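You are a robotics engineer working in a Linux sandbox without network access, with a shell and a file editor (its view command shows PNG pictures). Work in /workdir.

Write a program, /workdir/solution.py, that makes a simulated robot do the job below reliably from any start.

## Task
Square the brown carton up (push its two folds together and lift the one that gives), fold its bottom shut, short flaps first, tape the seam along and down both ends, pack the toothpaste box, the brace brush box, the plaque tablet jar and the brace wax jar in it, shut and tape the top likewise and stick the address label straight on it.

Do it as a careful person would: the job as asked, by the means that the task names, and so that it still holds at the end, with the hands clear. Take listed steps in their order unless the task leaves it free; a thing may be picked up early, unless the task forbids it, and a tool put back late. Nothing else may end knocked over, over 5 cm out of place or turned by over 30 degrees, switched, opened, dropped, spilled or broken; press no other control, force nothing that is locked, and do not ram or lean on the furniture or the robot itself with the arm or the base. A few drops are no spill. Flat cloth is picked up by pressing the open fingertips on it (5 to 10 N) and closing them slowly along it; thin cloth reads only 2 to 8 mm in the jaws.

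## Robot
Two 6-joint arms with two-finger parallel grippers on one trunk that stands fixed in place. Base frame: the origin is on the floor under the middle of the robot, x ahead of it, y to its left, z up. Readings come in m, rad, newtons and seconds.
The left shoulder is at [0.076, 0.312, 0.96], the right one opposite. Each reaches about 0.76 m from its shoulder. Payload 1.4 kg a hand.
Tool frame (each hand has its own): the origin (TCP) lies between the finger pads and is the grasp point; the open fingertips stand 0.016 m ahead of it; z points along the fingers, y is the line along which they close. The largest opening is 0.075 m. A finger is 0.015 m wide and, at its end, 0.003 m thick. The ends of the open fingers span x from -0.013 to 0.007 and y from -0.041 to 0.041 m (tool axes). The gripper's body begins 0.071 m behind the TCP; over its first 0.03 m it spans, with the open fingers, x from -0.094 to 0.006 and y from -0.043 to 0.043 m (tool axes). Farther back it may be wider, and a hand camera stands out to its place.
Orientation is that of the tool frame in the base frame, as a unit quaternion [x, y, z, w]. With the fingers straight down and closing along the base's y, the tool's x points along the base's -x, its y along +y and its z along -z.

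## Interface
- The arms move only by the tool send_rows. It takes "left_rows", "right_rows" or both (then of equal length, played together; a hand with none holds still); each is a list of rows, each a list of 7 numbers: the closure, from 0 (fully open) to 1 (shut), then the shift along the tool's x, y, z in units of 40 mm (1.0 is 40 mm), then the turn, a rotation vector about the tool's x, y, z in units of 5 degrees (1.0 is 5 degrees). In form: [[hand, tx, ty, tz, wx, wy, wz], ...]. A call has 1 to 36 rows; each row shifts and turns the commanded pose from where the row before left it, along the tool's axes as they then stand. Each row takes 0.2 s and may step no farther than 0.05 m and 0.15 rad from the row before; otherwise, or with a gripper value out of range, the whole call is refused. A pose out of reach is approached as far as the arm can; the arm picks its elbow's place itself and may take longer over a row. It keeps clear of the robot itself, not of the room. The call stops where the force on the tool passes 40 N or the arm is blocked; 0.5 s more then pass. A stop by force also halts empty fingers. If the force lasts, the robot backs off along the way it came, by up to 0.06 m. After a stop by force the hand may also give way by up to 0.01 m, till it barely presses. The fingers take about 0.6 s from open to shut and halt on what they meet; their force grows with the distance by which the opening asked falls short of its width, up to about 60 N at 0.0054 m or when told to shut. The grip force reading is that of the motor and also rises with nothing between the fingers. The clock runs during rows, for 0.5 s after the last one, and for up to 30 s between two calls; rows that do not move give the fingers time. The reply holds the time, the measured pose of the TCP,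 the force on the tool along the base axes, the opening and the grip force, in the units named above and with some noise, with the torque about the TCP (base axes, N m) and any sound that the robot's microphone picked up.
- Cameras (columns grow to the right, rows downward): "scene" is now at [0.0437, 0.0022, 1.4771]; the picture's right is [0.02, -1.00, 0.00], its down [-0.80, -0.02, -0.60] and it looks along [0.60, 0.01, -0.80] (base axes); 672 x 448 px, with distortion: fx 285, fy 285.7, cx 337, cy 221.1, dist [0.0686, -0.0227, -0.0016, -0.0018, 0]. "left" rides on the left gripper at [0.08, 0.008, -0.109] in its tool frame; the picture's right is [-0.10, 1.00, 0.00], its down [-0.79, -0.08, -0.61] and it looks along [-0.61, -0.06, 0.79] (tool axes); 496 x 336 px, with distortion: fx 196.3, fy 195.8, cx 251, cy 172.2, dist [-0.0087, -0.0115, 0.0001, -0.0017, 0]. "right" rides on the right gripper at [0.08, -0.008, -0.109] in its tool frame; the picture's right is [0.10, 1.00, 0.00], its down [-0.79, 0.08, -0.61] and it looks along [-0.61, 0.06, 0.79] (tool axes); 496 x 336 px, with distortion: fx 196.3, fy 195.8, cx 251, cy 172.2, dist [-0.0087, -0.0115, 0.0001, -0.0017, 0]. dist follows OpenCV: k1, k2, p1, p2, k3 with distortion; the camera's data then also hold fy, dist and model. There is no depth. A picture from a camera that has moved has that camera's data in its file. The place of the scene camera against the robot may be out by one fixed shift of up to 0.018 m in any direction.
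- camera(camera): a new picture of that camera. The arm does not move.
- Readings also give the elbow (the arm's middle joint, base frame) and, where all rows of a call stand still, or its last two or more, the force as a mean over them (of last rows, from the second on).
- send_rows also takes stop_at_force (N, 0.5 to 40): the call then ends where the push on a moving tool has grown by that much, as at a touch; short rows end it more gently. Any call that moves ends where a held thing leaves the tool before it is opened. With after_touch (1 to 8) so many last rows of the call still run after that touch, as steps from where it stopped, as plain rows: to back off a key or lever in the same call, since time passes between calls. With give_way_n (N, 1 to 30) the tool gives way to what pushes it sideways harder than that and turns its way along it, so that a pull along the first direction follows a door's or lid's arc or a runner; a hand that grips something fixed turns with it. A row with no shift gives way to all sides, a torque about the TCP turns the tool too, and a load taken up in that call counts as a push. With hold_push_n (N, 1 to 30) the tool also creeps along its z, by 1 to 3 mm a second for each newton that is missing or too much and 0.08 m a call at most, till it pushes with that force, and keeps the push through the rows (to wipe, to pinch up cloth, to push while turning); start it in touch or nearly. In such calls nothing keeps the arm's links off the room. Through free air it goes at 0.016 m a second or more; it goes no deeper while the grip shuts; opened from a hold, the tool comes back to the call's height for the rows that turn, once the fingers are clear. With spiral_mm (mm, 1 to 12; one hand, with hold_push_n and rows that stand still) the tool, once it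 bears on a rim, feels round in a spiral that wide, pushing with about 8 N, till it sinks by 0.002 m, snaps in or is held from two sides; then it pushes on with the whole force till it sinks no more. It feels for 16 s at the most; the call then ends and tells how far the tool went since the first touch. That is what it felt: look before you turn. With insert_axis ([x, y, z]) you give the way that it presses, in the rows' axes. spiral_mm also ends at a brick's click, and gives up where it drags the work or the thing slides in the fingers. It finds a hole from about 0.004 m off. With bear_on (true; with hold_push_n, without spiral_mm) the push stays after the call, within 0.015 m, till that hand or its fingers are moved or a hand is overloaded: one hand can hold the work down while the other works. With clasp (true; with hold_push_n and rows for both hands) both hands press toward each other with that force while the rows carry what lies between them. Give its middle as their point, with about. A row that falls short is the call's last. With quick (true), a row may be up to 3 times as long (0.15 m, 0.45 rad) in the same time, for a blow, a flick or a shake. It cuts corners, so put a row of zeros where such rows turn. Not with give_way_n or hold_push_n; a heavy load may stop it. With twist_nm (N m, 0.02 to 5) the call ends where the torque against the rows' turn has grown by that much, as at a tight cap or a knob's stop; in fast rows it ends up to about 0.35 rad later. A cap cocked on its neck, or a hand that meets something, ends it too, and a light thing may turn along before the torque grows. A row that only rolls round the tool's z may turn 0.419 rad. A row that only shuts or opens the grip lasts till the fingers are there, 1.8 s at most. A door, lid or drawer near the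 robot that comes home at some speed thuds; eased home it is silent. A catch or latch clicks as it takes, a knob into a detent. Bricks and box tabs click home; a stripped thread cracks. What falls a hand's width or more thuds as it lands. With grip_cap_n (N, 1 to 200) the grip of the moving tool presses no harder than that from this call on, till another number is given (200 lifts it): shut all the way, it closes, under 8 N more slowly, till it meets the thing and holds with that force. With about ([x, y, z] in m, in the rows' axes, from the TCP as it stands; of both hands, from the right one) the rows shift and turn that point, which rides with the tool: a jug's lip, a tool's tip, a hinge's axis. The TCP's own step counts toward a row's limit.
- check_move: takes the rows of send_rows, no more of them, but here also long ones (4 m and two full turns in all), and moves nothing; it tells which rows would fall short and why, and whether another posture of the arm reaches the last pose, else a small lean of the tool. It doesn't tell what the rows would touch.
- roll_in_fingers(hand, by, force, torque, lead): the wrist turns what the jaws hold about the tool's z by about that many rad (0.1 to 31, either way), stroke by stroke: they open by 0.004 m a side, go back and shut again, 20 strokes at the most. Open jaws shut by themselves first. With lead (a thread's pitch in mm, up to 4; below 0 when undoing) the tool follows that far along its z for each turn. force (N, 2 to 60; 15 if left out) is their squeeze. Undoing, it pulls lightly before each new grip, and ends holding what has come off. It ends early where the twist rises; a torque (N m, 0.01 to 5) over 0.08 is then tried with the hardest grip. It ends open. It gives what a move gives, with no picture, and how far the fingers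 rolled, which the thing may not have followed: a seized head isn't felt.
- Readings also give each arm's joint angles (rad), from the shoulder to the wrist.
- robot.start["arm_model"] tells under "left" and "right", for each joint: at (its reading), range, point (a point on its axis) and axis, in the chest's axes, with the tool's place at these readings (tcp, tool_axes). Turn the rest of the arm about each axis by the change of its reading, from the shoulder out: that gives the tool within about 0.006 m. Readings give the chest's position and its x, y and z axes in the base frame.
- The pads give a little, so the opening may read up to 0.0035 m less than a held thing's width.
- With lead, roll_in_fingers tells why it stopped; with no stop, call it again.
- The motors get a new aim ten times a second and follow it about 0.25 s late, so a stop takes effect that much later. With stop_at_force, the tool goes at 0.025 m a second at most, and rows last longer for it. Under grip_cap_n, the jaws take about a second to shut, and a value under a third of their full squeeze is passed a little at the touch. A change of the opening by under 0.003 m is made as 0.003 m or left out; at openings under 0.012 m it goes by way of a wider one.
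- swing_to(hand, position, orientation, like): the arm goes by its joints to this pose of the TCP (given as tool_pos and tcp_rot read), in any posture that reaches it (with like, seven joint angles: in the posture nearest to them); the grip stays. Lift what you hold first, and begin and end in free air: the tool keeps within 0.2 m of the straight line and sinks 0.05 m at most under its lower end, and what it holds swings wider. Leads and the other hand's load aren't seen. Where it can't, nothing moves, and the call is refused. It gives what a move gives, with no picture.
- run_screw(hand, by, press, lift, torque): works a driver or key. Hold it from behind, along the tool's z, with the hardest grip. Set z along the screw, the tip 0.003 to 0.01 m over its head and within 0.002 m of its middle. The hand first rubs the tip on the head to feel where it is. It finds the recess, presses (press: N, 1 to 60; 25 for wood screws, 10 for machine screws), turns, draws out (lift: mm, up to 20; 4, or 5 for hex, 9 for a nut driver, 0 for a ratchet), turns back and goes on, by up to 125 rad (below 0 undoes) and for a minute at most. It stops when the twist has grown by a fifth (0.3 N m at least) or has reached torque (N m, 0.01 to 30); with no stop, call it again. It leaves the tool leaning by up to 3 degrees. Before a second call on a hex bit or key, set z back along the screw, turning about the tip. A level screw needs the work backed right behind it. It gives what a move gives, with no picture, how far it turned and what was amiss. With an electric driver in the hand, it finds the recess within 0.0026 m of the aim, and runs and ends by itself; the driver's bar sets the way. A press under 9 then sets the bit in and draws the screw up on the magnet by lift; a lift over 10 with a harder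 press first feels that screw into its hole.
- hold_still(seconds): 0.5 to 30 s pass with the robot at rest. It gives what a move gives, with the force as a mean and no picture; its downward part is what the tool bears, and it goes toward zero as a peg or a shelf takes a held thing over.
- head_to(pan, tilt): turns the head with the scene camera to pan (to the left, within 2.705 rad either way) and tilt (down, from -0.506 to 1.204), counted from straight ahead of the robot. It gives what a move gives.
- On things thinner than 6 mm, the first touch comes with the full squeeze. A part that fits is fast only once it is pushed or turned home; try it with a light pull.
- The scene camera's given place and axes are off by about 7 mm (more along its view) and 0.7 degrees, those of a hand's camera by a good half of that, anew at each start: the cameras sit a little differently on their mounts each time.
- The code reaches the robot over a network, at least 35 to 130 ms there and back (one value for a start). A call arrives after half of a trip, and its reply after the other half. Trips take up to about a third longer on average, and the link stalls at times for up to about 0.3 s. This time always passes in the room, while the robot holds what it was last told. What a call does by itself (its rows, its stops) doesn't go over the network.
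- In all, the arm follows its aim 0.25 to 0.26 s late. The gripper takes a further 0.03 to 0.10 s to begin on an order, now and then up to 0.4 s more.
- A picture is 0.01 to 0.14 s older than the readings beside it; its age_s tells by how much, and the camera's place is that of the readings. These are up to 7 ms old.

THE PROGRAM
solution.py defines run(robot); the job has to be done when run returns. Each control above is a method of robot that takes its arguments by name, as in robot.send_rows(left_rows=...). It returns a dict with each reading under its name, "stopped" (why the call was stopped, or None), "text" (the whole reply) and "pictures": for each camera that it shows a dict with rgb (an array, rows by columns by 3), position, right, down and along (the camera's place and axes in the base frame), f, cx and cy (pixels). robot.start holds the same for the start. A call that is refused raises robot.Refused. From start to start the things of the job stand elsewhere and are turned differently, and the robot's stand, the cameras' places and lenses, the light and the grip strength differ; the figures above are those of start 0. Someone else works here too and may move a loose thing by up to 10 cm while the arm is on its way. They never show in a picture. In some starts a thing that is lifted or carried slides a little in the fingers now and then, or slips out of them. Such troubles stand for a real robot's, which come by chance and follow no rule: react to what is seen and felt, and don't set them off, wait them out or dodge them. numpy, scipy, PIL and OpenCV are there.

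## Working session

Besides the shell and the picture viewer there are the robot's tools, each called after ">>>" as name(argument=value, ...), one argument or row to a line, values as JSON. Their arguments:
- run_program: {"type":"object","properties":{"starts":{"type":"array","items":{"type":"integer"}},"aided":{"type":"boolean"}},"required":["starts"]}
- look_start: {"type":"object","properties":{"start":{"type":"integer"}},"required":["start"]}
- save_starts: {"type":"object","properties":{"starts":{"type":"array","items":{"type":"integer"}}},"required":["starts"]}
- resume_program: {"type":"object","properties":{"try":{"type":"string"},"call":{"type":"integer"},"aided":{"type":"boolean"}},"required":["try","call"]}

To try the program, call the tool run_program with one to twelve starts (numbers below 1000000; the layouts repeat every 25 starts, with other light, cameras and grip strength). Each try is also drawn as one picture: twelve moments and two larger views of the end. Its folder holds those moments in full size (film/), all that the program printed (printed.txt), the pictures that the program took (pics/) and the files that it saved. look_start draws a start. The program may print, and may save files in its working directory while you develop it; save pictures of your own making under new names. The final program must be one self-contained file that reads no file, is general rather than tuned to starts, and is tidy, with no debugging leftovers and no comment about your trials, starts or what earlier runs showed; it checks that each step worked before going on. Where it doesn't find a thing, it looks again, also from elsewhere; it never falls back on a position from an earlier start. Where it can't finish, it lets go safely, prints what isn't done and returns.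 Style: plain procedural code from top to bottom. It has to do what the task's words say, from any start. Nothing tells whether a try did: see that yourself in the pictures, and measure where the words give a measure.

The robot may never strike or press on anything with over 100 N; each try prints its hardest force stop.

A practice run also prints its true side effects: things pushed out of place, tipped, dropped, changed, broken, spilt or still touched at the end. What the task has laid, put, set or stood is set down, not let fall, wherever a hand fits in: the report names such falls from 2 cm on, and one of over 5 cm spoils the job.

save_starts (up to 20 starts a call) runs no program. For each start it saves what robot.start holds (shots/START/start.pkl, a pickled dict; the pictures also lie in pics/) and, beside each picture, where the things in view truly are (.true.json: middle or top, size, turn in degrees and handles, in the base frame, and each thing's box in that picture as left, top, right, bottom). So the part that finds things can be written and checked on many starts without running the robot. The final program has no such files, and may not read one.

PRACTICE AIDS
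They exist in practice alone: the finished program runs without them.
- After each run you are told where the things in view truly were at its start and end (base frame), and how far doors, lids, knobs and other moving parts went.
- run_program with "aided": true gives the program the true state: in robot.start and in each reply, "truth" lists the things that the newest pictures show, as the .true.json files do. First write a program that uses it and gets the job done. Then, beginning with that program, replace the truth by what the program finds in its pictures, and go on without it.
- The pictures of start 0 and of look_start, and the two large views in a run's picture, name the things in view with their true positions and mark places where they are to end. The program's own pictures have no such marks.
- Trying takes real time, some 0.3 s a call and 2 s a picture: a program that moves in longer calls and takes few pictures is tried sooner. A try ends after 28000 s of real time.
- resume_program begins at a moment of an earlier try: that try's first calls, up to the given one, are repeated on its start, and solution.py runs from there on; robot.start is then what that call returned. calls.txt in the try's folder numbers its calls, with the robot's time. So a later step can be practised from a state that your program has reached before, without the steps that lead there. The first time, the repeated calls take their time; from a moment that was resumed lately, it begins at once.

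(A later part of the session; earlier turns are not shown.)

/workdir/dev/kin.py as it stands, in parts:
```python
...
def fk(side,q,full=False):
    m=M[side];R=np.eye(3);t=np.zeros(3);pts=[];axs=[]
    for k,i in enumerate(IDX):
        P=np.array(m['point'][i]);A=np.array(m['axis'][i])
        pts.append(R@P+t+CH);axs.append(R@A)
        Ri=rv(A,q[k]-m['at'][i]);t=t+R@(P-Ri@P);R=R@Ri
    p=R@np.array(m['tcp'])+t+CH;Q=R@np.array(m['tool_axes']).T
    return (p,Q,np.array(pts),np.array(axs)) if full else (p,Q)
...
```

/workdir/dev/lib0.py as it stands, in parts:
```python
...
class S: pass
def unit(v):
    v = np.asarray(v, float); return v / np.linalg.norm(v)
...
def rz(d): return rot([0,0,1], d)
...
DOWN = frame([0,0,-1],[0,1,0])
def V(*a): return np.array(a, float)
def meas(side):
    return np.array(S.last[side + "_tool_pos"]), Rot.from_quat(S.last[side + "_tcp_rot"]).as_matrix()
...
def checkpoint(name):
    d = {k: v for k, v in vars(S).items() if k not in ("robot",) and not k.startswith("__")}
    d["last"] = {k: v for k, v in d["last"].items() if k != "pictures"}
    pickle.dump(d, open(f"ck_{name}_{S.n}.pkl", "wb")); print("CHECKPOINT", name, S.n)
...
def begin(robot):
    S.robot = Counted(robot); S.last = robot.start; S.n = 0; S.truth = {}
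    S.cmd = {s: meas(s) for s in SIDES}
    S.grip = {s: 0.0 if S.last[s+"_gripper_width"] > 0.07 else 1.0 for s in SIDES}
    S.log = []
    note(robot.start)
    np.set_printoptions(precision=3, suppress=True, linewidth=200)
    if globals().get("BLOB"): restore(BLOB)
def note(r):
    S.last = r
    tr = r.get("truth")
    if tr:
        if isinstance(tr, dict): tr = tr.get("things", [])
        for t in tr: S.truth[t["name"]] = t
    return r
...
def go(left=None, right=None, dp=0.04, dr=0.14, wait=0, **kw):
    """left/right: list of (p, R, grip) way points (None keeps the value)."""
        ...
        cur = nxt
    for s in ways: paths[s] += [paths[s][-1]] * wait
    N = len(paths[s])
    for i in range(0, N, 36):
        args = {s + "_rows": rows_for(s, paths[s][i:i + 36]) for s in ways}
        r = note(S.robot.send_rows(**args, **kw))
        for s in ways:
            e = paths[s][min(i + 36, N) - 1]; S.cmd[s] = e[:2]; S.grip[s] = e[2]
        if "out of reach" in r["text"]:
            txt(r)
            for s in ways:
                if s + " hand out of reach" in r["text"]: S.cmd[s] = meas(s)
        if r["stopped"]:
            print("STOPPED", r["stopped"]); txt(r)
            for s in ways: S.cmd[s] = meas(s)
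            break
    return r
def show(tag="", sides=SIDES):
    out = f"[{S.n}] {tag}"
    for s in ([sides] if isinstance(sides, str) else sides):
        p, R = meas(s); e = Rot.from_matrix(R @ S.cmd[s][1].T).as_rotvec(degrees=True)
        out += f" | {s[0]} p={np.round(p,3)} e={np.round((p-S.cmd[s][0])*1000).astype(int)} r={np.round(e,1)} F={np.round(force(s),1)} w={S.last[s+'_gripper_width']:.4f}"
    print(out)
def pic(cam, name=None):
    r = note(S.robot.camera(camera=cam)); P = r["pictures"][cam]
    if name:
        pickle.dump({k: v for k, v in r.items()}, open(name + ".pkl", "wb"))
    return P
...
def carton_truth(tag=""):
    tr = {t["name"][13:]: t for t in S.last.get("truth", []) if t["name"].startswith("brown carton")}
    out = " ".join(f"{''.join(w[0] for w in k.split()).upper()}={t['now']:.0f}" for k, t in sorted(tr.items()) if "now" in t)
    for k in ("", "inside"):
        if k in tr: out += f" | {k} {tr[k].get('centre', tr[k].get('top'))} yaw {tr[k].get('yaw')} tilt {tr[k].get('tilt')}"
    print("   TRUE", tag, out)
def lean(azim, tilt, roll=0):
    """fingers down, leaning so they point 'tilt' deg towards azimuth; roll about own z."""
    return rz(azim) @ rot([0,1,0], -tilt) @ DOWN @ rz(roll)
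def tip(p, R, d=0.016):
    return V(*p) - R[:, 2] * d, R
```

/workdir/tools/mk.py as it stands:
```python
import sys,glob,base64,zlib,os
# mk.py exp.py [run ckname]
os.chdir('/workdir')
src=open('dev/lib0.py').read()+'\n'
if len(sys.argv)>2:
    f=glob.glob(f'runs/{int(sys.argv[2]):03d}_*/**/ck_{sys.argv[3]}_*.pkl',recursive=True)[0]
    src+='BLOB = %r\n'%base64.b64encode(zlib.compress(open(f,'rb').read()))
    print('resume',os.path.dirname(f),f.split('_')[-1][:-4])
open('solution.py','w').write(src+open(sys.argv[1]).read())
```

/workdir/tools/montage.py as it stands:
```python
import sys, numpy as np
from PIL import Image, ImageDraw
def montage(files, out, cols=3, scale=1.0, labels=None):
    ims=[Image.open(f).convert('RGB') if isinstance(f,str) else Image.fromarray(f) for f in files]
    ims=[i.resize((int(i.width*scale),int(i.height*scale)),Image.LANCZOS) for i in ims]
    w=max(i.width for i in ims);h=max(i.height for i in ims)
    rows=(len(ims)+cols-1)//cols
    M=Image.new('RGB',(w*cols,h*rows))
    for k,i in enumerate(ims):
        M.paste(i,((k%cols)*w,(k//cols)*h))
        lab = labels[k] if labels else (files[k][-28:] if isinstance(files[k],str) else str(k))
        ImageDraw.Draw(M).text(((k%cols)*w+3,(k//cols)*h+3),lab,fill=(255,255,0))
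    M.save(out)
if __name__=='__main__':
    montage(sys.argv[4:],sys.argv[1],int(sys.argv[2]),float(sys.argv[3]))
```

>>> resume_program(
  try="runs/008_start1",
  call=15,
  aided=true,
)

```text
start 1: the program ran to its end; ended at 36 s after 18 calls; force stops 0; side effects: none; picture: runs/010_start1/film.png
truly, at the start (base frame, m): brown carton middle [0.454, 0.01, 0.742], turned -90.0 degrees; toothpaste box middle [0.559, 0.249, 0.759], turned -91.0 degrees; brown carton inside top [0.409, 0.01, 0.813], turned -90.0 degrees; brace brush box middle [0.476, 0.251, 0.755], turned -91.0 degrees; plaque tablet jar middle [0.382, 0.292, 0.764], turned -91.0 degrees; brace wax jar middle [0.381, 0.214, 0.76], turned -91.0 degrees; address label middle [0.452, -0.475, 0.815], turned -99.0 degrees; folded teal t-shirt middle [0.444, 0.482, 0.792], turned -90.0 degrees; folded teal t-shirt middle [0.445, 0.483, 0.771], turned -89.0 degrees; label feeder middle [0.483, -0.479, 0.777], turned -99.0 degrees; folded teal t-shirt middle [0.449, 0.476, 0.75], turned -91.0 degrees; red tape gun middle [0.463, -0.299, 0.769], turned 2.0 degrees; brown carton back bottom flap middle [0.368, -0.13, 0.751], turned to 0.0 degrees (shut 90.0, open 0.0); white goods tray middle [0.461, 0.251, 0.745], turned -91.0 degrees; brown carton back wall middle [0.454, -0.13, 0.751], turned to 178.0 degrees (shut 90.0, open 0.0)
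truly, at the end (base frame, m): brown carton middle [0.397, 0.052, 0.742], turned -87.0 degrees; toothpaste box middle [0.559, 0.249, 0.759], turned -91.0 degrees; brown carton inside top [0.353, 0.05, 0.814], turned -87.0 degrees; brace brush box middle [0.476, 0.251, 0.755], turned -91.0 degrees; plaque tablet jar middle [0.382, 0.292, 0.764], turned -91.0 degrees; brace wax jar middle [0.381, 0.214, 0.76], turned -91.0 degrees; address label middle [0.452, -0.475, 0.815], turned -99.0 degrees; brown carton left wall middle [0.396, 0.082, 0.748], turned to 2.0 degrees (shut 90.0, open 0.0); brown carton right wall middle [0.407, -0.118, 0.744], turned to 2.0 degrees (shut 90.0, open 0.0); brown carton left top flap middle [0.478, 0.087, 0.748], turned to 0.1 degrees (shut 90.0, open 0.0); white goods tray middle [0.461, 0.251, 0.745], turned -91.0 degrees; brown carton left bottom flap middle [0.313, 0.078, 0.748], turned to 0.1 degrees (shut 90.0, open 0.0); red tape gun middle [0.463, -0.299, 0.769], turned 2.0 degrees; brown carton back wall middle [0.405, -0.088, 0.751], turned to 178.0 degrees (shut 90.0, open 0.0); brown carton right top flap middle [0.489, -0.113, 0.744], turned to 0.3 degrees (shut 90.0, open 0.0); brown carton right bottom flap middle [0.325, -0.122, 0.744], turned to 0.3 degrees (shut 90.0, open 0.0)
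truly, parts that move: brown carton back bottom flap turns from 90 (shut) to 0 (open) degrees: 0 at the start, 0 to 0.1 on the way, 0.1 at the end; brown carton back wall turns from 90 (shut) to 0 (open) degrees: 178 at the start, 178 to 178 on the way, 178 at the end; brown carton left wall turns from 90 (shut) to 0 (open) degrees: 2 at the start, 2 to 2 on the way, 2 at the end; brown carton left bottom flap turns from 90 (shut) to 0 (open) degrees: 0 at the start, 0 to 0.1 on the way, 0.1 at the end; brown carton front bottom flap turns from 90 (shut) to 0 (open) degrees: 0 at the start, 0 to 0 on the way, -0 at the end; brown carton left top flap turns from 90 (shut) to 0 (open) degrees: 0 at the start, 0 to 0.1 on the way, 0.1 at the end; brown carton back top flap turns from 90 (shut) to 0 (open) degrees: 0 at the start, 0 to 0.1 on the way, 0.1 at the end; brown carton front top flap turns from 90 (shut) to 0 (open) degrees: 0 at the start, 0 to 0 on the way, -0 at the end
[17] down | l p=[0.393 0.153 0.758] e=[ 2 -1 19] r=[-1.2  0.3  0.2] F=[-3.4  2.9 10.5] w=0.0000 | r p=[ 0.415 -0.228  0.763] e=[1 0 1] r=[-0.1 -0.1 -0. ] F=[ 0.1  0.7 -0.1] w=0.0000
[20] p0.03 | l p=[0.393 0.153 0.758] e=[ 2 -1 19] r=[-1.3  0.3  0.2] F=[-0.9  3.5 10.4] w=0.0000 | r p=[ 0.413 -0.197  0.76 ] e=[  2 -17  -1] r=[-3.  -0.2 -1.9] F=[ 0.  -3.6  0.9] w=0.0000
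   TRUE  BBF=0 BW=178 FBF=0 FTF=0 LBF=0 LTF=0 LW=2 |  [0.399, 0.05, 0.743] yaw -86.0 tilt 1 | inside [0.354, 0.047, 0.814] yaw -86.0 tilt None
[23] p0.06 | l p=[0.393 0.154 0.758] e=[ 2 -1 19] r=[-1.3  0.3  0.2] F=[-2.2  3.   9.9] w=0.0000 | r p=[ 0.416 -0.192  0.761] e=[  7 -42  -3] r=[-8.1 -1.2 -4.7] F=[ -0.6 -10.2   4.4] w=0.0000
   TRUE  BTF=0 BW=178 FBF=0 FTF=0 LBF=0 LTF=0 LW=2 |  [0.399, 0.051, 0.743] yaw -86.0 tilt 1 | inside [0.354, 0.046, 0.815] yaw -86.0 tilt None
[26] p0.09 | l p=[0.393 0.154 0.758] e=[ 2 -1 19] r=[-1.2  0.4  0.2] F=[-2.3  4.7 10. ] w=0.0000 | r p=[ 0.416 -0.187  0.762] e=[  9 -67  -3] r=[-13.3  -1.4  -7.1] F=[ -0.2 -14.8   5.2] w=0.0000
   TRUE  BBF=0 BTF=0 BW=178 FBF=0 FTF=0 LBF=0 LTF=0 LW=2 |  [0.399, 0.051, 0.743] yaw -86.0 tilt 1 | inside [0.354, 0.047, 0.815] yaw -86.0 tilt None
[29] p0.12 | l p=[0.393 0.156 0.758] e=[ 2  1 19] r=[-1.   0.4  0.1] F=[-1.8  4.8 11.7] w=0.0000 | r p=[ 0.413 -0.182  0.764] e=[  8 -92 -10] r=[-18.4  -1.4  -8.9] F=[  1.  -17.1   2.8] w=0.0000
   TRUE  BBF=0 BTF=0 BW=178 FBF=0 FTF=0 LBF=0 LTF=0 LW=2 |  [0.398, 0.053, 0.743] yaw -86.0 tilt 1 | inside [0.354, 0.049, 0.815] yaw -86.0 tilt None
[32] off | l p=[0.393 0.156 0.758] e=[ 2  1 19] r=[-1.   0.4  0.1] F=[-1.4  3.9  9.7] w=0.0000 | r p=[ 0.412 -0.211  0.801] e=[-1 -1 -3] r=[-0.1  0.4 -0.1] F=[ 0.5 -0.3 -0.5] w=0.0000
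   TRUE  BTF=0 BW=178 FBF=-0 FTF=-0 LBF=0 LTF=0 LW=2 |  [0.397, 0.052, 0.742] yaw -87.0 tilt 0 | inside [0.353, 0.05, 0.814] yaw -87.0 tilt None
```

```bash
cd /workdir; python3 tools/last.py -k left -c 3 -s 1.1
```

```text
/workdir/runs/010_start1 5
```

View /workdir/tmp/m.png

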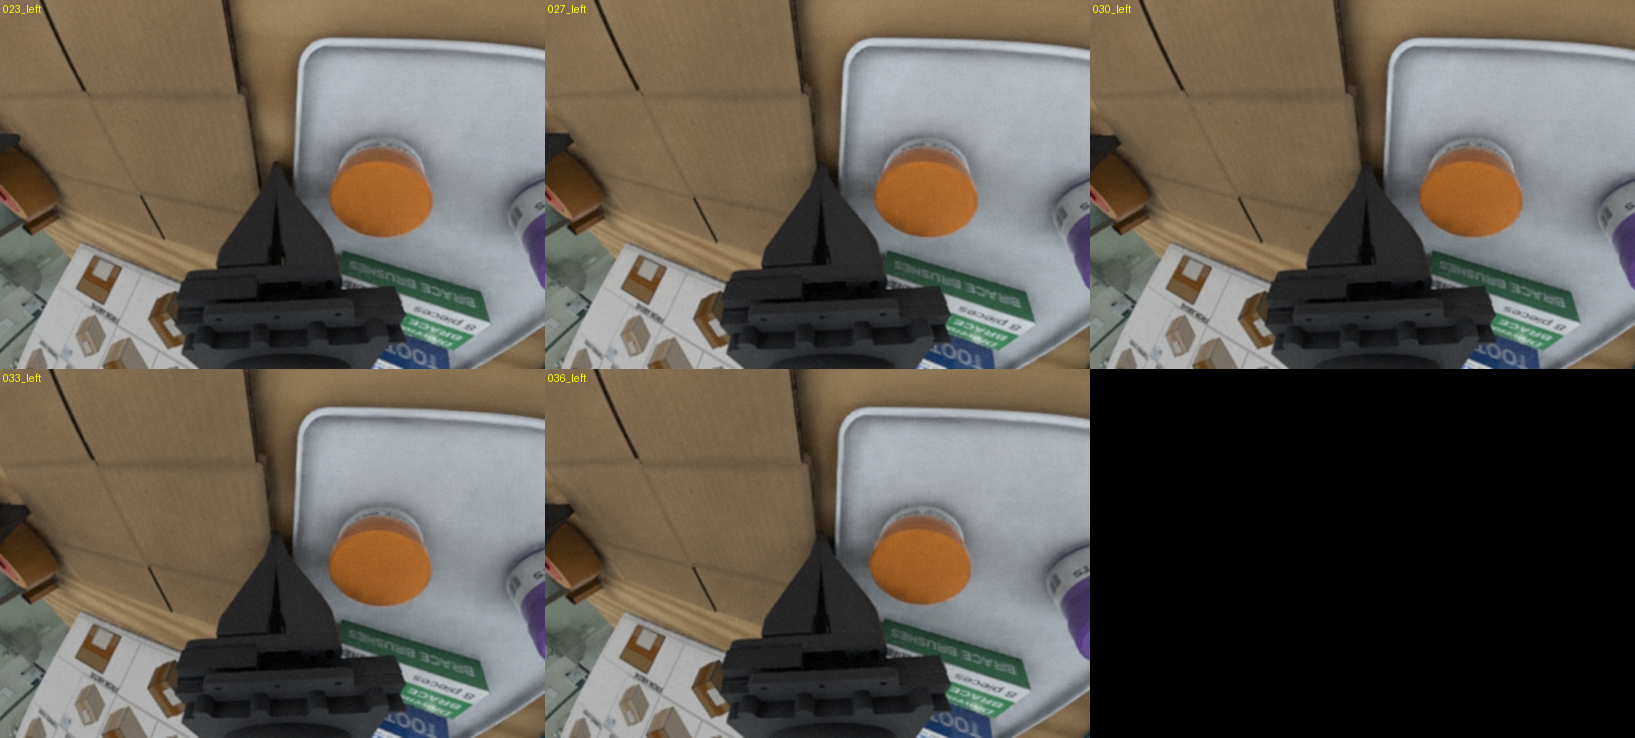

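```bash
cd /workdir; cat > dev/e1.py <<'E'
def run(robot):
    begin(robot)
    S.cmd["left"] = (meas("left")[0]-V(0.030,0.026,0.017), rz(4)@lean(-70,30))
    go(left=(meas("left")[0]+V(0,0.01,0.06),None,1))
    c=V(0.391,0.074,0.74); G=rz(-7)
    W = lambda *v: c + G @ V(*v)
    RL = G@lean(-90,35,-90); RR = G@lean(90,40,90)
    go(left=tip(W(0,0.113,0.04),RL), right=tip(W(0,-0.262,0.06),RR))
    go(left=tip(W(0,0.113,-0.015),RL), right=tip(W(0,-0.262,0.015),RR),dp=0.005); show("down")
    for th,push in [(11,0.01),(15,0.025),(25,0.025),(45,0.02),(70,0.02),(90,0.02),(105,0.02)]:
        a=np.radians(th)
        p = W(0,-0.09-0.125*np.cos(a),0.125*np.sin(a)); dirn = unit(W(0,0.1,0)-p)
        go(right=tip(p+dirn*push+V(0,0,0.0),RR),dp=0.008,wait=1); show(f"th{th}","right"); pic("scene"); carton_truth()
    go(right=tip(p+V(0,-0.12,0.0),RR),dp=0.01,wait=1); show(f"off","right"); pic("scene"); carton_truth()
    note(robot.hold_still(seconds=10)); pic("scene"); carton_truth()
E
python3 tools/mk.py dev/e1.py
```

```text
(no output)
```

>>> resume_program(
  try="runs/008_start1",
  call=35,
  aided=true,
)

```text
start 1: the program ran to its end; ended at 72 s after 21 calls; force stops 0; side effects: pk carton right is still touched; pk carton left is still touched; picture: runs/011_start1/film.png
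truly, at the start (base frame, m): brown carton middle [0.454, 0.01, 0.742], turned -90.0 degrees; toothpaste box middle [0.559, 0.249, 0.759], turned -91.0 degrees; brown carton inside top [0.409, 0.01, 0.813], turned -90.0 degrees; brace brush box middle [0.476, 0.251, 0.755], turned -91.0 degrees; plaque tablet jar middle [0.382, 0.292, 0.764], turned -91.0 degrees; brace wax jar middle [0.381, 0.214, 0.76], turned -91.0 degrees; address label middle [0.452, -0.475, 0.815], turned -99.0 degrees; folded teal t-shirt middle [0.444, 0.482, 0.792], turned -90.0 degrees; folded teal t-shirt middle [0.445, 0.483, 0.771], turned -89.0 degrees; label feeder middle [0.483, -0.479, 0.777], turned -99.0 degrees; folded teal t-shirt middle [0.449, 0.476, 0.75], turned -91.0 degrees; red tape gun middle [0.463, -0.299, 0.769], turned 2.0 degrees; brown carton back bottom flap middle [0.368, -0.13, 0.751], turned to 0.0 degrees (shut 90.0, open 0.0); white goods tray middle [0.461, 0.251, 0.745], turned -91.0 degrees; brown carton back wall middle [0.454, -0.13, 0.751], turned to 178.0 degrees (shut 90.0, open 0.0)
truly, at the end (base frame, m): brown carton middle [0.395, 0.09, 0.76], turned -94.0 degrees; toothpaste box middle [0.564, 0.287, 0.759], turned -97.0 degrees; brown carton inside top [0.351, 0.107, 0.831], turned -94.0 degrees; brace brush box middle [0.482, 0.297, 0.755], turned -97.0 degrees; plaque tablet jar middle [0.392, 0.348, 0.764], turned -97.0 degrees; brace wax jar middle [0.383, 0.27, 0.76], turned -97.0 degrees; address label middle [0.452, -0.475, 0.815], turned -99.0 degrees; brown carton left wall middle [0.398, 0.139, 0.793], turned to 32.5 degrees (shut 90.0, open 0.0); brown carton right wall middle [0.385, -0.06, 0.827], turned to 32.5 degrees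 (shut 90.0, open 0.0); brown carton left top flap middle [0.48, 0.134, 0.793], turned to 0.0 degrees (shut 90.0, open 0.0); brown carton back wall middle [0.388, -0.011, 0.86], turned to 147.5 degrees (shut 90.0, open 0.0); brown carton right top flap middle [0.467, -0.064, 0.828], turned to 1.2 degrees (shut 90.0, open 0.0); brown carton right bottom flap middle [0.303, -0.054, 0.827], turned to -0.2 degrees (shut 90.0, open 0.0); brown carton left bottom flap middle [0.315, 0.144, 0.793], turned to 0.0 degrees (shut 90.0, open 0.0); white goods tray middle [0.467, 0.299, 0.745], turned -97.0 degrees; brown carton front top flap middle [0.481, 0.085, 0.761], turned to 0.4 degrees (shut 90.0, open 0.0)
truly, parts that move: brown carton back bottom flap turns from 90 (shut) to 0 (open) degrees: 0 at the start, 0 to 0.1 on the way, 0.1 at the end; brown carton back wall turns from 90 (shut) to 0 (open) degrees: 178 at the start, 123.6 to 178 on the way, 147.5 at the end; brown carton left wall turns from 90 (shut) to 0 (open) degrees: 2 at the start, 2 to 56.4 on the way, 32.5 at the end; brown carton left bottom flap turns from 90 (shut) to 0 (open) degrees: 0 at the start, 0 to 0 on the way, 0 at the end; brown carton front bottom flap turns from 90 (shut) to 0 (open) degrees: 0 at the start, 0 to 0.2 on the way, 0.2 at the end; brown carton left top flap turns from 90 (shut) to 0 (open) degrees: 0 at the start, 0 to 0 on the way, 0 at the end; brown carton back top flap turns from 90 (shut) to 0 (open) degrees: 0 at the start, 0 to 0 on the way, 0 at the end; brown carton front top flap turns from 90 (shut) to 0 (open) degrees: 0 at the start, 0 to 0.4 on the way, 0.4 at the end
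[3] down | l p=[0.408 0.194 0.756] e=[ 2 -1 17] r=[-1.4  0.3  0.5] F=[-0.9  2.1  7.2] w=0.0000 | r p=[ 0.36  -0.196  0.77 ] e=[3 1 2] r=[-0.1 -0.4  0.5] F=[-0.8 -0.3 -0.5] w=0.0000
[4] th11 | r p=[ 0.363 -0.153  0.769] e=[ -2 -15  -7] r=[-3.   0.9 -0.7] F=[-0.1 -6.9  0.4] w=0.0000
   TRUE  BBF=0 BTF=-0 BW=170 FTF=0 LBF=0 LTF=-0 LW=10 RBF=-0 |  [0.391, 0.087, 0.742] yaw -97.0 tilt 0 | inside [0.347, 0.092, 0.814] yaw -97.0 tilt None
[6] th15 | r p=[ 0.363 -0.15   0.767] e=[ -4 -29 -15] r=[-6.6  1.2 -1.3] F=[ -0.6 -10.1   1.3] w=0.0000
   TRUE  BBF=0 BTF=-0 BW=171 FTF=0 LBF=0 LTF=-0 LW=9 RBF=-0 |  [0.391, 0.089, 0.742] yaw -97.0 tilt 0 | inside [0.347, 0.094, 0.814] yaw -97.0 tilt None
[8] th25 | r p=[ 0.363 -0.144  0.787] e=[ -5 -31 -14] r=[-7.   1.7 -1.6] F=[ -2.6 -10.5   3.5] w=0.0000
   TRUE  BBF=0 BTF=-0 BW=163 FTF=0 LBF=0 LTF=-0 LW=17 RBF=-0 |  [0.391, 0.09, 0.742] yaw -97.0 tilt 0 | inside [0.347, 0.095, 0.814] yaw -97.0 tilt None
[10] th45 | r p=[ 0.368 -0.106  0.828] e=[ -3 -12  -7] r=[-3.1  1.  -0.4] F=[ 0.1 -3.2 -0.9] w=0.0000
   TRUE  BBF=0 BTF=0 BW=136 FTF=0 LBF=0 LTF=0 LW=44 RBF=-0 |  [0.39, 0.09, 0.742] yaw -96.0 tilt 0 | inside [0.345, 0.095, 0.814] yaw -96.0 tilt None
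[12] th70 | r p=[ 0.376 -0.054  0.86 ] e=[ 1 -4 -1] r=[-0.7 -0.   0.1] F=[-0.5 -1.6  0.1] w=0.0000
   TRUE  BBF=0 BTF=0 BW=141 LBF=0 LTF=0 LW=39 RBF=-0 RTF=-0 |  [0.392, 0.093, 0.773] yaw -96.0 tilt 18 | inside [0.349, 0.12, 0.841] yaw -96.0 tilt None
[14] th90 | r p=[ 0.382 -0.027  0.865] e=[  1 -18  -1] r=[-2.8  0.4 -1.1] F=[-1.4 -7.   2.6] w=0.0000
   TRUE  BBF=0 BTF=0 BW=124 LBF=0 LTF=0 LW=56 RBF=-0 RTF=0 |  [0.392, 0.092, 0.77] yaw -95.0 tilt 15 | inside [0.351, 0.115, 0.84] yaw -95.0 tilt None
[16] th105 | r p=[0.386 0.018 0.864] e=[ 1 -4  3] r=[-0.8 -0.7 -0.1] F=[-1.2 -1.   0.8] w=0.0000
   TRUE  BTF=0 BW=145 LBF=0 LTF=0 LW=35 RBF=-0 RTF=1 RW=35 |  [0.394, 0.106, 0.801] yaw -95.0 tilt 36 | inside [0.351, 0.151, 0.858] yaw -95.0 tilt None
[18] off | r p=[ 0.383 -0.113  0.874] e=[0 0 1] r=[-0.4 -0.   0.4] F=[0.1 0.  0. ] w=0.0000
   TRUE  BTF=0 BW=148 FTF=0 LBF=0 LTF=0 LW=32 RBF=-0 RTF=1 |  [0.395, 0.09, 0.76] yaw -94.0 tilt 11 | inside [0.351, 0.107, 0.831] yaw -94.0 tilt None
   TRUE  BTF=0 BW=148 FTF=0 LBF=0 LTF=0 LW=32 RBF=-0 RTF=1 |  [0.395, 0.09, 0.76] yaw -94.0 tilt 11 | inside [0.351, 0.107, 0.831] yaw -94.0 tilt None
```

```bash
cd /workdir; head -5 runs/011*/printed.txt | cut -c1-250; python3 tools/last.py -a -9 -c 5 -s 1.1 --crop 180,20,520,260
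```

```text
[3] down | l p=[0.408 0.194 0.756] e=[ 2 -1 17] r=[-1.4  0.3  0.5] F=[-0.9  2.1  7.2] w=0.0000 | r p=[ 0.36  -0.196  0.77 ] e=[3 1 2] r=[-0.1 -0.4  0.5] F=[-0.8 -0.3 -0.5] w=0.0000
[4] th11 | r p=[ 0.363 -0.153  0.769] e=[ -2 -15  -7] r=[-3.   0.9 -0.7] F=[-0.1 -6.9  0.4] w=0.0000
   TRUE  BBF=0 BTF=-0 BW=170 FTF=0 LBF=0 LTF=-0 LW=10 RBF=-0 |  [0.391, 0.087, 0.742] yaw -97.0 tilt 0 | inside [0.347, 0.092, 0.814] yaw -97.0 tilt None
[6] th15 | r p=[ 0.363 -0.15   0.767] e=[ -4 -29 -15] r=[-6.6  1.2 -1.3] F=[ -0.6 -10.1   1.3] w=0.0000
   TRUE  BBF=0 BTF=-0 BW=171 FTF=0 LBF=0 LTF=-0 LW=9 RBF=-0 |  [0.391, 0.089, 0.742] yaw -97.0 tilt 0 | inside [0.347, 0.094, 0.814] yaw -97.0 tilt None
/workdir/runs/011_start1 9
```

View /workdir/tmp/m.png

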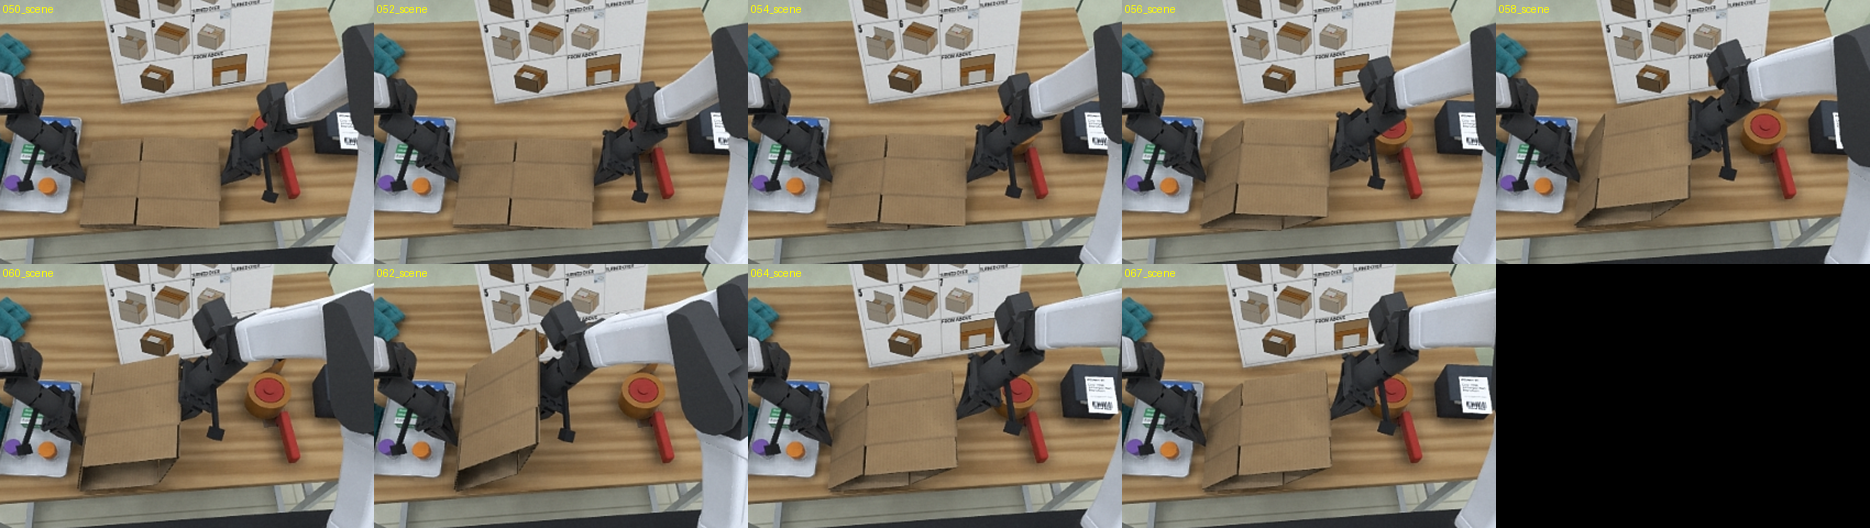

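```bash
cd /workdir
python3 - <<'E'
s=open('dev/lib0.py').read()
s=s.replace('''        if "out of reach" in r["text"]:''','''        if not r["stopped"] and "out of reach" not in r["text"]:
            for s in ways: S.log.append((s, S.cmd[s], r[s+"_joint angles"], r[s+"_contact_force"], r[s+"_wrist_torque"], meas(s)))
        if "out of reach" in r["text"]:''')
open('dev/lib0.py','w').write(s)
E
cat > dev/e1.py <<'E'
def tipz(s):
    p,R=meas(s); return p+R[:,2]*0.016
def run(robot):
    begin(robot); S.log=[]
    t = S.truth["brown carton"]; c = V(*t["centre"]); c[2]=0.74; G = rz(t["yaw"]+90)
    W = lambda *v: c + G @ V(*v)
    RL = G@lean(-90,35,-90); RR = G@lean(90,40,90)
    go(left=tip(W(0,0.109,0.03),RL), right=tip(W(-0.02,-0.245,0.06),RR))
    go(left=tip(W(-0.02,0.109,0.03),RL), right=tip(W(-0.02,-0.25,0.02),RR),dp=0.01)
    go(left=tip(W(-0.02,0.109,-0.02),RL), right=tip(W(-0.02,-0.25,-0.005),RR),dp=0.005); show("down")
    z0=tipz("right")[2]; print("z0",z0-0.74, tipz("left")-c)
    for h in (0.0,0.002,0.004,0.006,0.008):
        z=z0-0.74+h+0.002
        go(right=tip(W(-0.02,-0.25,z),RR),dp=0.01); z+=z0+h-tipz("right")[2]
        go(right=tip(W(-0.02,-0.215,z),RR),dp=0.005); a=tipz("right")[2]-z0
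        R2=G@lean(90,58,90)
        go(right=tip(W(-0.02,-0.14,z+0.015),R2),dp=0.01,wait=1); show(f"h{h} {a:.4f} {tipz('right')[2]-z0:.4f}","right")
        go(right=tip(W(-0.02,-0.14,z+0.035),R2),dp=0.005,wait=1); show(f"   lift {tipz('right')[2]-z0:.4f}","right"); pic("scene"); carton_truth()
        if S.truth["brown carton left wall"]["now"]>4: break
        go(right=[tip(W(-0.02,-0.14,z+0.015),R2),tip(W(-0.02,-0.25,z),RR)],dp=0.015)
    pickle.dump(S.log,open("log.pkl","wb"))
E
python3 tools/mk.py dev/e1.py 8 a
```

```text
resume runs/008_start1 15
```

>>> resume_program(
  try="runs/008_start1",
  call=15,
  aided=true,
)

```text
start 1: the program ran to its end; ended at 75 s after 33 calls; force stops 0; side effects: pk wax is still touched; picture: runs/012_start1/film.png
truly, at the start (base frame, m): brown carton middle [0.454, 0.01, 0.742], turned -90.0 degrees; toothpaste box middle [0.559, 0.249, 0.759], turned -91.0 degrees; brown carton inside top [0.409, 0.01, 0.813], turned -90.0 degrees; brace brush box middle [0.476, 0.251, 0.755], turned -91.0 degrees; plaque tablet jar middle [0.382, 0.292, 0.764], turned -91.0 degrees; brace wax jar middle [0.381, 0.214, 0.76], turned -91.0 degrees; address label middle [0.452, -0.475, 0.815], turned -99.0 degrees; folded teal t-shirt middle [0.444, 0.482, 0.792], turned -90.0 degrees; folded teal t-shirt middle [0.445, 0.483, 0.771], turned -89.0 degrees; label feeder middle [0.483, -0.479, 0.777], turned -99.0 degrees; folded teal t-shirt middle [0.449, 0.476, 0.75], turned -91.0 degrees; red tape gun middle [0.463, -0.299, 0.769], turned 2.0 degrees; brown carton back bottom flap middle [0.368, -0.13, 0.751], turned to 0.0 degrees (shut 90.0, open 0.0); white goods tray middle [0.461, 0.251, 0.745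], turned -91.0 degrees; brown carton back wall middle [0.454, -0.13, 0.751], turned to 178.0 degrees (shut 90.0, open 0.0)
truly, at the end (base frame, m): brown carton middle [0.4, 0.037, 0.742], turned -86.0 degrees; toothpaste box middle [0.559, 0.25, 0.759], turned -91.0 degrees; brown carton inside top [0.355, 0.034, 0.813], turned -86.0 degrees; brace brush box middle [0.476, 0.251, 0.755], turned -91.0 degrees; plaque tablet jar middle [0.382, 0.292, 0.764], turned -91.0 degrees; brace wax jar middle [0.381, 0.214, 0.76], turned -91.0 degrees; address label middle [0.452, -0.475, 0.815], turned -99.0 degrees; brown carton left wall middle [0.398, 0.067, 0.748], turned to 2.0 degrees (shut 90.0, open 0.0); brown carton right wall middle [0.411, -0.133, 0.744], turned to 2.0 degrees (shut 90.0, open 0.0); brown carton left bottom flap middle [0.316, 0.062, 0.748], turned to 0.0 degrees (shut 90.0, open 0.0); brown carton right bottom flap middle [0.328, -0.138, 0.744], turned to -0.0 degrees (shut 90.0, open 0.0); brown carton back wall middle [0.409, -0.102, 0.751], turned to 178.0 degrees (shut 90.0, open 0.0); white goods tray middle [0.461, 0.251, 0.745], turned -91.0 degrees; red tape gun middle [0.466, -0.314, 0.769], turned 2.0 degrees; brown carton left top flap middle [0.48, 0.073, 0.748], turned to 0.0 degrees (shut 90.0, open 0.0); brown carton front bottom flap middle [0.314, 0.032, 0.742], turned to 0.0 degrees (shut 90.0, open 0.0)
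truly, parts that move: brown carton back bottom flap turns from 90 (shut) to 0 (open) degrees: 0 at the start, 0 to 0 on the way, 0 at the end; brown carton back wall turns from 90 (shut) to 0 (open) degrees: 178 at the start, 178 to 178 on the way, 178 at the end; brown carton left wall turns from 90 (shut) to 0 (open) degrees: 2 at the start, 2 to 2 on the way, 2 at the end; brown carton left bottom flap turns from 90 (shut) to 0 (open) degrees: 0 at the start, 0 to 0 on the way, 0 at the end; brown carton front bottom flap turns from 90 (shut) to 0 (open) degrees: 0 at the start, 0 to 0 on the way, 0 at the end; brown carton left top flap turns from 90 (shut) to 0 (open) degrees: 0 at the start, 0 to 0 on the way, 0 at the end; brown carton back top flap turns from 90 (shut) to 0 (open) degrees: 0 at the start, 0 to 0 on the way, 0 at the end; brown carton front top flap turns from 90 (shut) to 0 (open) degrees: 0 at the start, 0 to 0 on the way, 0 at the end
[18] down | l p=[0.374 0.155 0.758] e=[ 2  1 24] r=[-2.9  0.9  1. ] F=[-1.2  6.3 14.2] w=0.0000 | r p=[ 0.4   -0.218  0.773] e=[ 2  6 25] r=[ 2.5 -0.4 -0. ] F=[-4.5 -1.3 12.2] w=0.0000
z0 0.02079173374043841 [-0.025  0.108  0.005]
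[21] h0.0 -0.0013 0.0140 | r p=[ 0.391 -0.12   0.783] e=[ 1 -2  0] r=[-0.1 -0.1 -0. ] F=[-0.7  0.7 -0.2] w=0.0000
[22]    lift 0.0311 | r p=[ 0.391 -0.119  0.8  ] e=[ 0 -1 -3] r=[-0.1  0.1  0. ] F=[ 0.9 -0.5 -0.6] w=0.0000
   TRUE  BBF=0 BTF=0 BW=178 FBF=0 FTF=0 LBF=0 LTF=0 LW=2 |  [0.4, 0.037, 0.742] yaw -86.0 tilt 0 | inside [0.355, 0.034, 0.813] yaw -86.0 tilt None
[27] h0.002 0.0016 0.0192 | r p=[ 0.392 -0.119  0.788] e=[ 1 -2  1] r=[-0.2 -0.5 -0.1] F=[-0.1  0.1  0.6] w=0.0000
[28]    lift 0.0351 | r p=[ 0.39  -0.119  0.804] e=[-1 -1 -3] r=[-0.2  0.2 -0.1] F=[-0.9 -1.   0.1] w=0.0000
   TRUE  BBF=0 BTF=0 BW=178 FBF=0 FTF=0 LBF=0 LTF=0 LW=2 |  [0.4, 0.037, 0.742] yaw -86.0 tilt 0 | inside [0.355, 0.034, 0.813] yaw -86.0 tilt None
[33] h0.004 0.0045 0.0222 | r p=[ 0.392 -0.119  0.792] e=[ 1 -2  0] r=[-0.2 -0.5 -0.1] F=[ 0.4 -0.1  0.5] w=0.0000
[34]    lift 0.0382 | r p=[ 0.39  -0.119  0.808] e=[ 0 -1 -4] r=[-0.2  0.1 -0.2] F=[ 0.  -0.5 -0.8] w=0.0000
   TRUE  BBF=0 BTF=0 BW=178 FBF=0 FTF=0 LBF=0 LTF=0 LW=2 |  [0.4, 0.037, 0.742] yaw -86.0 tilt 0 | inside [0.355, 0.034, 0.813] yaw -86.0 tilt None
[39] h0.006 0.0060 0.0243 | r p=[ 0.392 -0.119  0.794] e=[ 1 -1  1] r=[-0.4 -0.3 -0.1] F=[ 0.9 -0.4 -0.7] w=0.0000
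[40]    lift 0.0402 | r p=[ 0.39  -0.119  0.81 ] e=[-1 -1 -3] r=[-0.4  0.3 -0.3] F=[-0.5  1.1 -0.6] w=0.0000
   TRUE  BBF=0 BTF=0 BW=178 FBF=0 FTF=0 LBF=0 LTF=0 LW=2 |  [0.4, 0.037, 0.742] yaw -86.0 tilt 0 | inside [0.355, 0.034, 0.813] yaw -86.0 tilt None
[45] h0.008 0.0076 0.0261 | r p=[ 0.391 -0.118  0.795] e=[1 0 1] r=[-0.2 -0.3 -0.2] F=[ 0.2 -0.7  0. ] w=0.0000
[46]    lift 0.0415 | r p=[ 0.39  -0.118  0.811] e=[-1  0 -4] r=[-0.3  0.4 -0.2] F=[ 0.6  0.2 -1.8] w=0.0000
   TRUE  BBF=0 BTF=0 BW=178 FBF=0 FTF=0 LBF=0 LTF=0 LW=2 |  [0.4, 0.037, 0.742] yaw -86.0 tilt 0 | inside [0.355, 0.034, 0.813] yaw -86.0 tilt None
```

```bash
cd /workdir; cat > dev/geom.py <<'E'
import numpy as np, cv2
from scipy.spatial.transform import Rotation as Rot
def project(P, X):
    X=np.atleast_2d(X); C=np.array([P["right"],P["down"],P["along"]])
    q=(X-P["position"])@C.T; x,y=q[:,0]/q[:,2],q[:,1]/q[:,2]
    k1,k2,p1,p2,k3=P["dist"]; r=x*x+y*y; s=1+k1*r+k2*r*r+k3*r**3
    return np.c_[P["cx"]+P["f"]*(x*s+2*p1*x*y+p2*(r+2*x*x)),P["cy"]+P["fy"]*(y*s+p1*(r+2*y*y)+2*p2*x*y)]
def rect(z,x0,x1,y0,y1): return [(x0,y0,z),(x1,y0,z),(x1,y1,z),(x0,y1,z)]
def ring(z,cx,r,n=10): return [(cx+r*np.cos(a),r*np.sin(a),z) for a in np.linspace(0,2*np.pi,n,endpoint=False)]
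def hand_parts(w,side):
    """list of lofts (lists of rings) in tool frame"""
    parts=[]
    for s in (1,-1):
        parts.append([rect(z,x0,x1,s*(w/2),s*(w/2+t)) for z,x0,x1,t in [(0.016,-0.008,0.005,0.003),(-0.005,-0.02,0.006,0.007),(-0.03,-0.04,0.006,0.017),(-0.05,-0.065,0.006,0.025),(-0.058,-0.088,0.006,0.026),(-0.072,-0.088,0.006,0.026)]])
    parts.append([rect(z,-0.094,0.006,-0.046,0.046) for z in (-0.066,-0.09)])
    parts.append([ring(z,-0.044,0.03) for z in (-0.09,-0.13,-0.17,-0.2)])
    s=1 if side=="left" else -1
    parts.append([rect(z,0.075,0.105,0.008*s-0.013,0.008*s+0.013) for z in (-0.102,-0.135)])
    parts.append([[(x,0.008*s*f+a,-0.125+b) for a,b in((-.004,-.004),(.004,-.004),(.004,.004),(-.004,.004))] for x,f in((-0.015,0),(0.08,1))])
    return [np.array(p) for p in parts]
def edges(parts):
    E=[]
    for L in parts:
        for r in L: E+=[(r[i],r[(i+1)%len(r)]) for i in range(len(r))]
        for a,b in zip(L[:-1],L[1:]): E+=list(zip(a,b))
    return np.array(E)
E
python3 - <<'E'
import sys,pickle; sys.path.insert(0,'dev'); sys.path.insert(0,'tools')
from geom import *; from montage import montage
ims=[]
for n in('v1','v2','v3'):
    d=pickle.load(open(f'runs/009_start1/{n}.pkl','rb'));P=d['pictures']['left']
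    p=np.array(d['right_tool_pos']);R=Rot.from_quat(d['right_tcp_rot']).as_matrix()
    im=(255*(P['rgb']/255.)**0.5).astype('uint8');im=cv2.resize(im,None,fx=3,fy=3,interpolation=cv2.INTER_CUBIC)
    for a,b in edges(hand_parts(d['right_gripper_width'],'right')):
        u=(project(P,np.array([a,b])@R.T+p)*3+1).astype(int);cv2.line(im,tuple(u[0]),tuple(u[1]),(255,255,0),1)
    ims.append(im[:650,200:1150][:, :900])
montage(ims,'tmp/m.png',3,0.7)
# stiffness
from kin import *
L=pickle.load(open('runs/012_start1/log.pkl','rb'))
A=[];B=[]
for s,cmd,q,F,T,m in L:
    q=np.array(q)[IDX];p,Q,pts,axs=fk(s,q,True);J=np.vstack([np.cross(axs,p-pts).T,axs.T])
    e=np.r_[m[0]-cmd[0],Rot.from_matrix(m[1]@cmd[1].T).as_rotvec()]
    if np.linalg.norm(F)>5: print(s,np.round(np.linalg.solve(J,e),3),np.round(J.T@np.r_[F,T],2))
    if len(A)>5:break
    A.append(1) if np.linalg.norm(F)>5 else 0
E
```

```text
Traceback (most recent call last):
  File "<stdin>", line 6, in <module>
KeyError: 'right_tool_pos'
```

View /workdir/tmp/m.png

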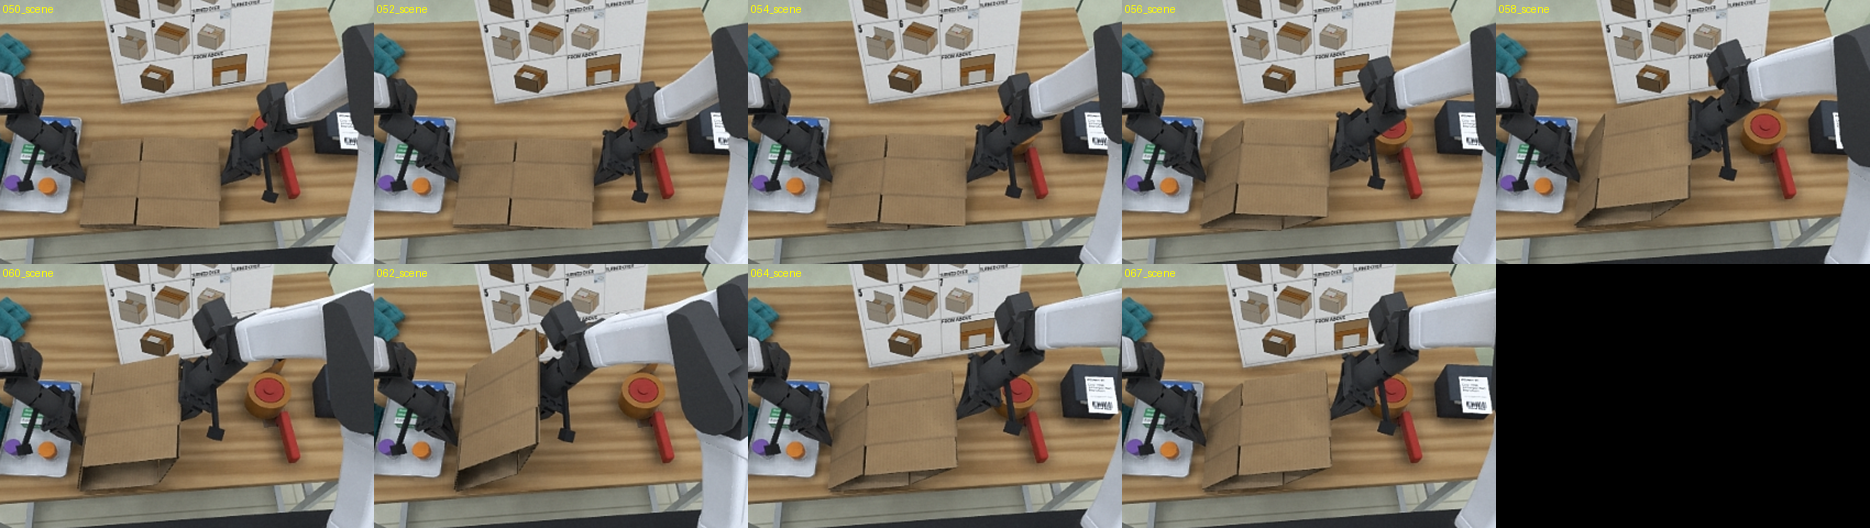

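```bash
cd /workdir; python3 - <<'E'
import sys,pickle; sys.path.insert(0,'dev'); sys.path.insert(0,'tools')
from geom import *; from montage import montage
from lib0 import DOWN,rz
ims=[]
for n,R,w in(('v1',DOWN,0),('v2',rz(-84)@DOWN,0),('v3',rz(-84)@DOWN,0.075)):
    d=pickle.load(open(f'runs/009_start1/{n}.pkl','rb'));P=d['pictures']['left']
    p=np.array([0.36,-0.05,0.9])
    im=(255*(P['rgb']/255.)**0.5).astype('uint8');im=cv2.resize(im,None,fx=3,fy=3,interpolation=cv2.INTER_CUBIC)
    for a,b in edges(hand_parts(w,'right')):
        u=(project(P,np.array([a,b])@R.T+p)*3+1).astype(int);cv2.line(im,tuple(u[0]),tuple(u[1]),(255,255,0),1)
    ims.append(im[:650,200:1150][:, :900])
print(list(d), d['text'])
montage(ims,'tmp/m.png',3,0.7)
from kin import *
L=pickle.load(open('runs/012_start1/log.pkl','rb'))
n=0
for s,cmd,q,F,T,m in L:
    q=np.array(q)[IDX];p,Q,pts,axs=fk(s,q,True);J=np.vstack([np.cross(axs,p-pts).T,axs.T])
    e=np.r_[m[0]-cmd[0],Rot.from_matrix(m[1]@cmd[1].T).as_rotvec()]
    if np.linalg.norm(F)>5 and n<4: n+=1;print(s,np.round(np.linalg.solve(J,e),3),np.round(J.T@np.r_[F,T],2))
E
```

```text
['stopped', 'text', 'taken', 'pictures'] taken
left [-0.025 -0.053 -0.01   0.073 -0.052 -0.001] [-1.82 -4.07 -1.27  0.53 -0.78  0.13]
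right [ 0.001 -0.05  -0.01   0.06  -0.043 -0.005] [-0.44 -4.09 -0.94  0.59 -0.45 -0.08]
```

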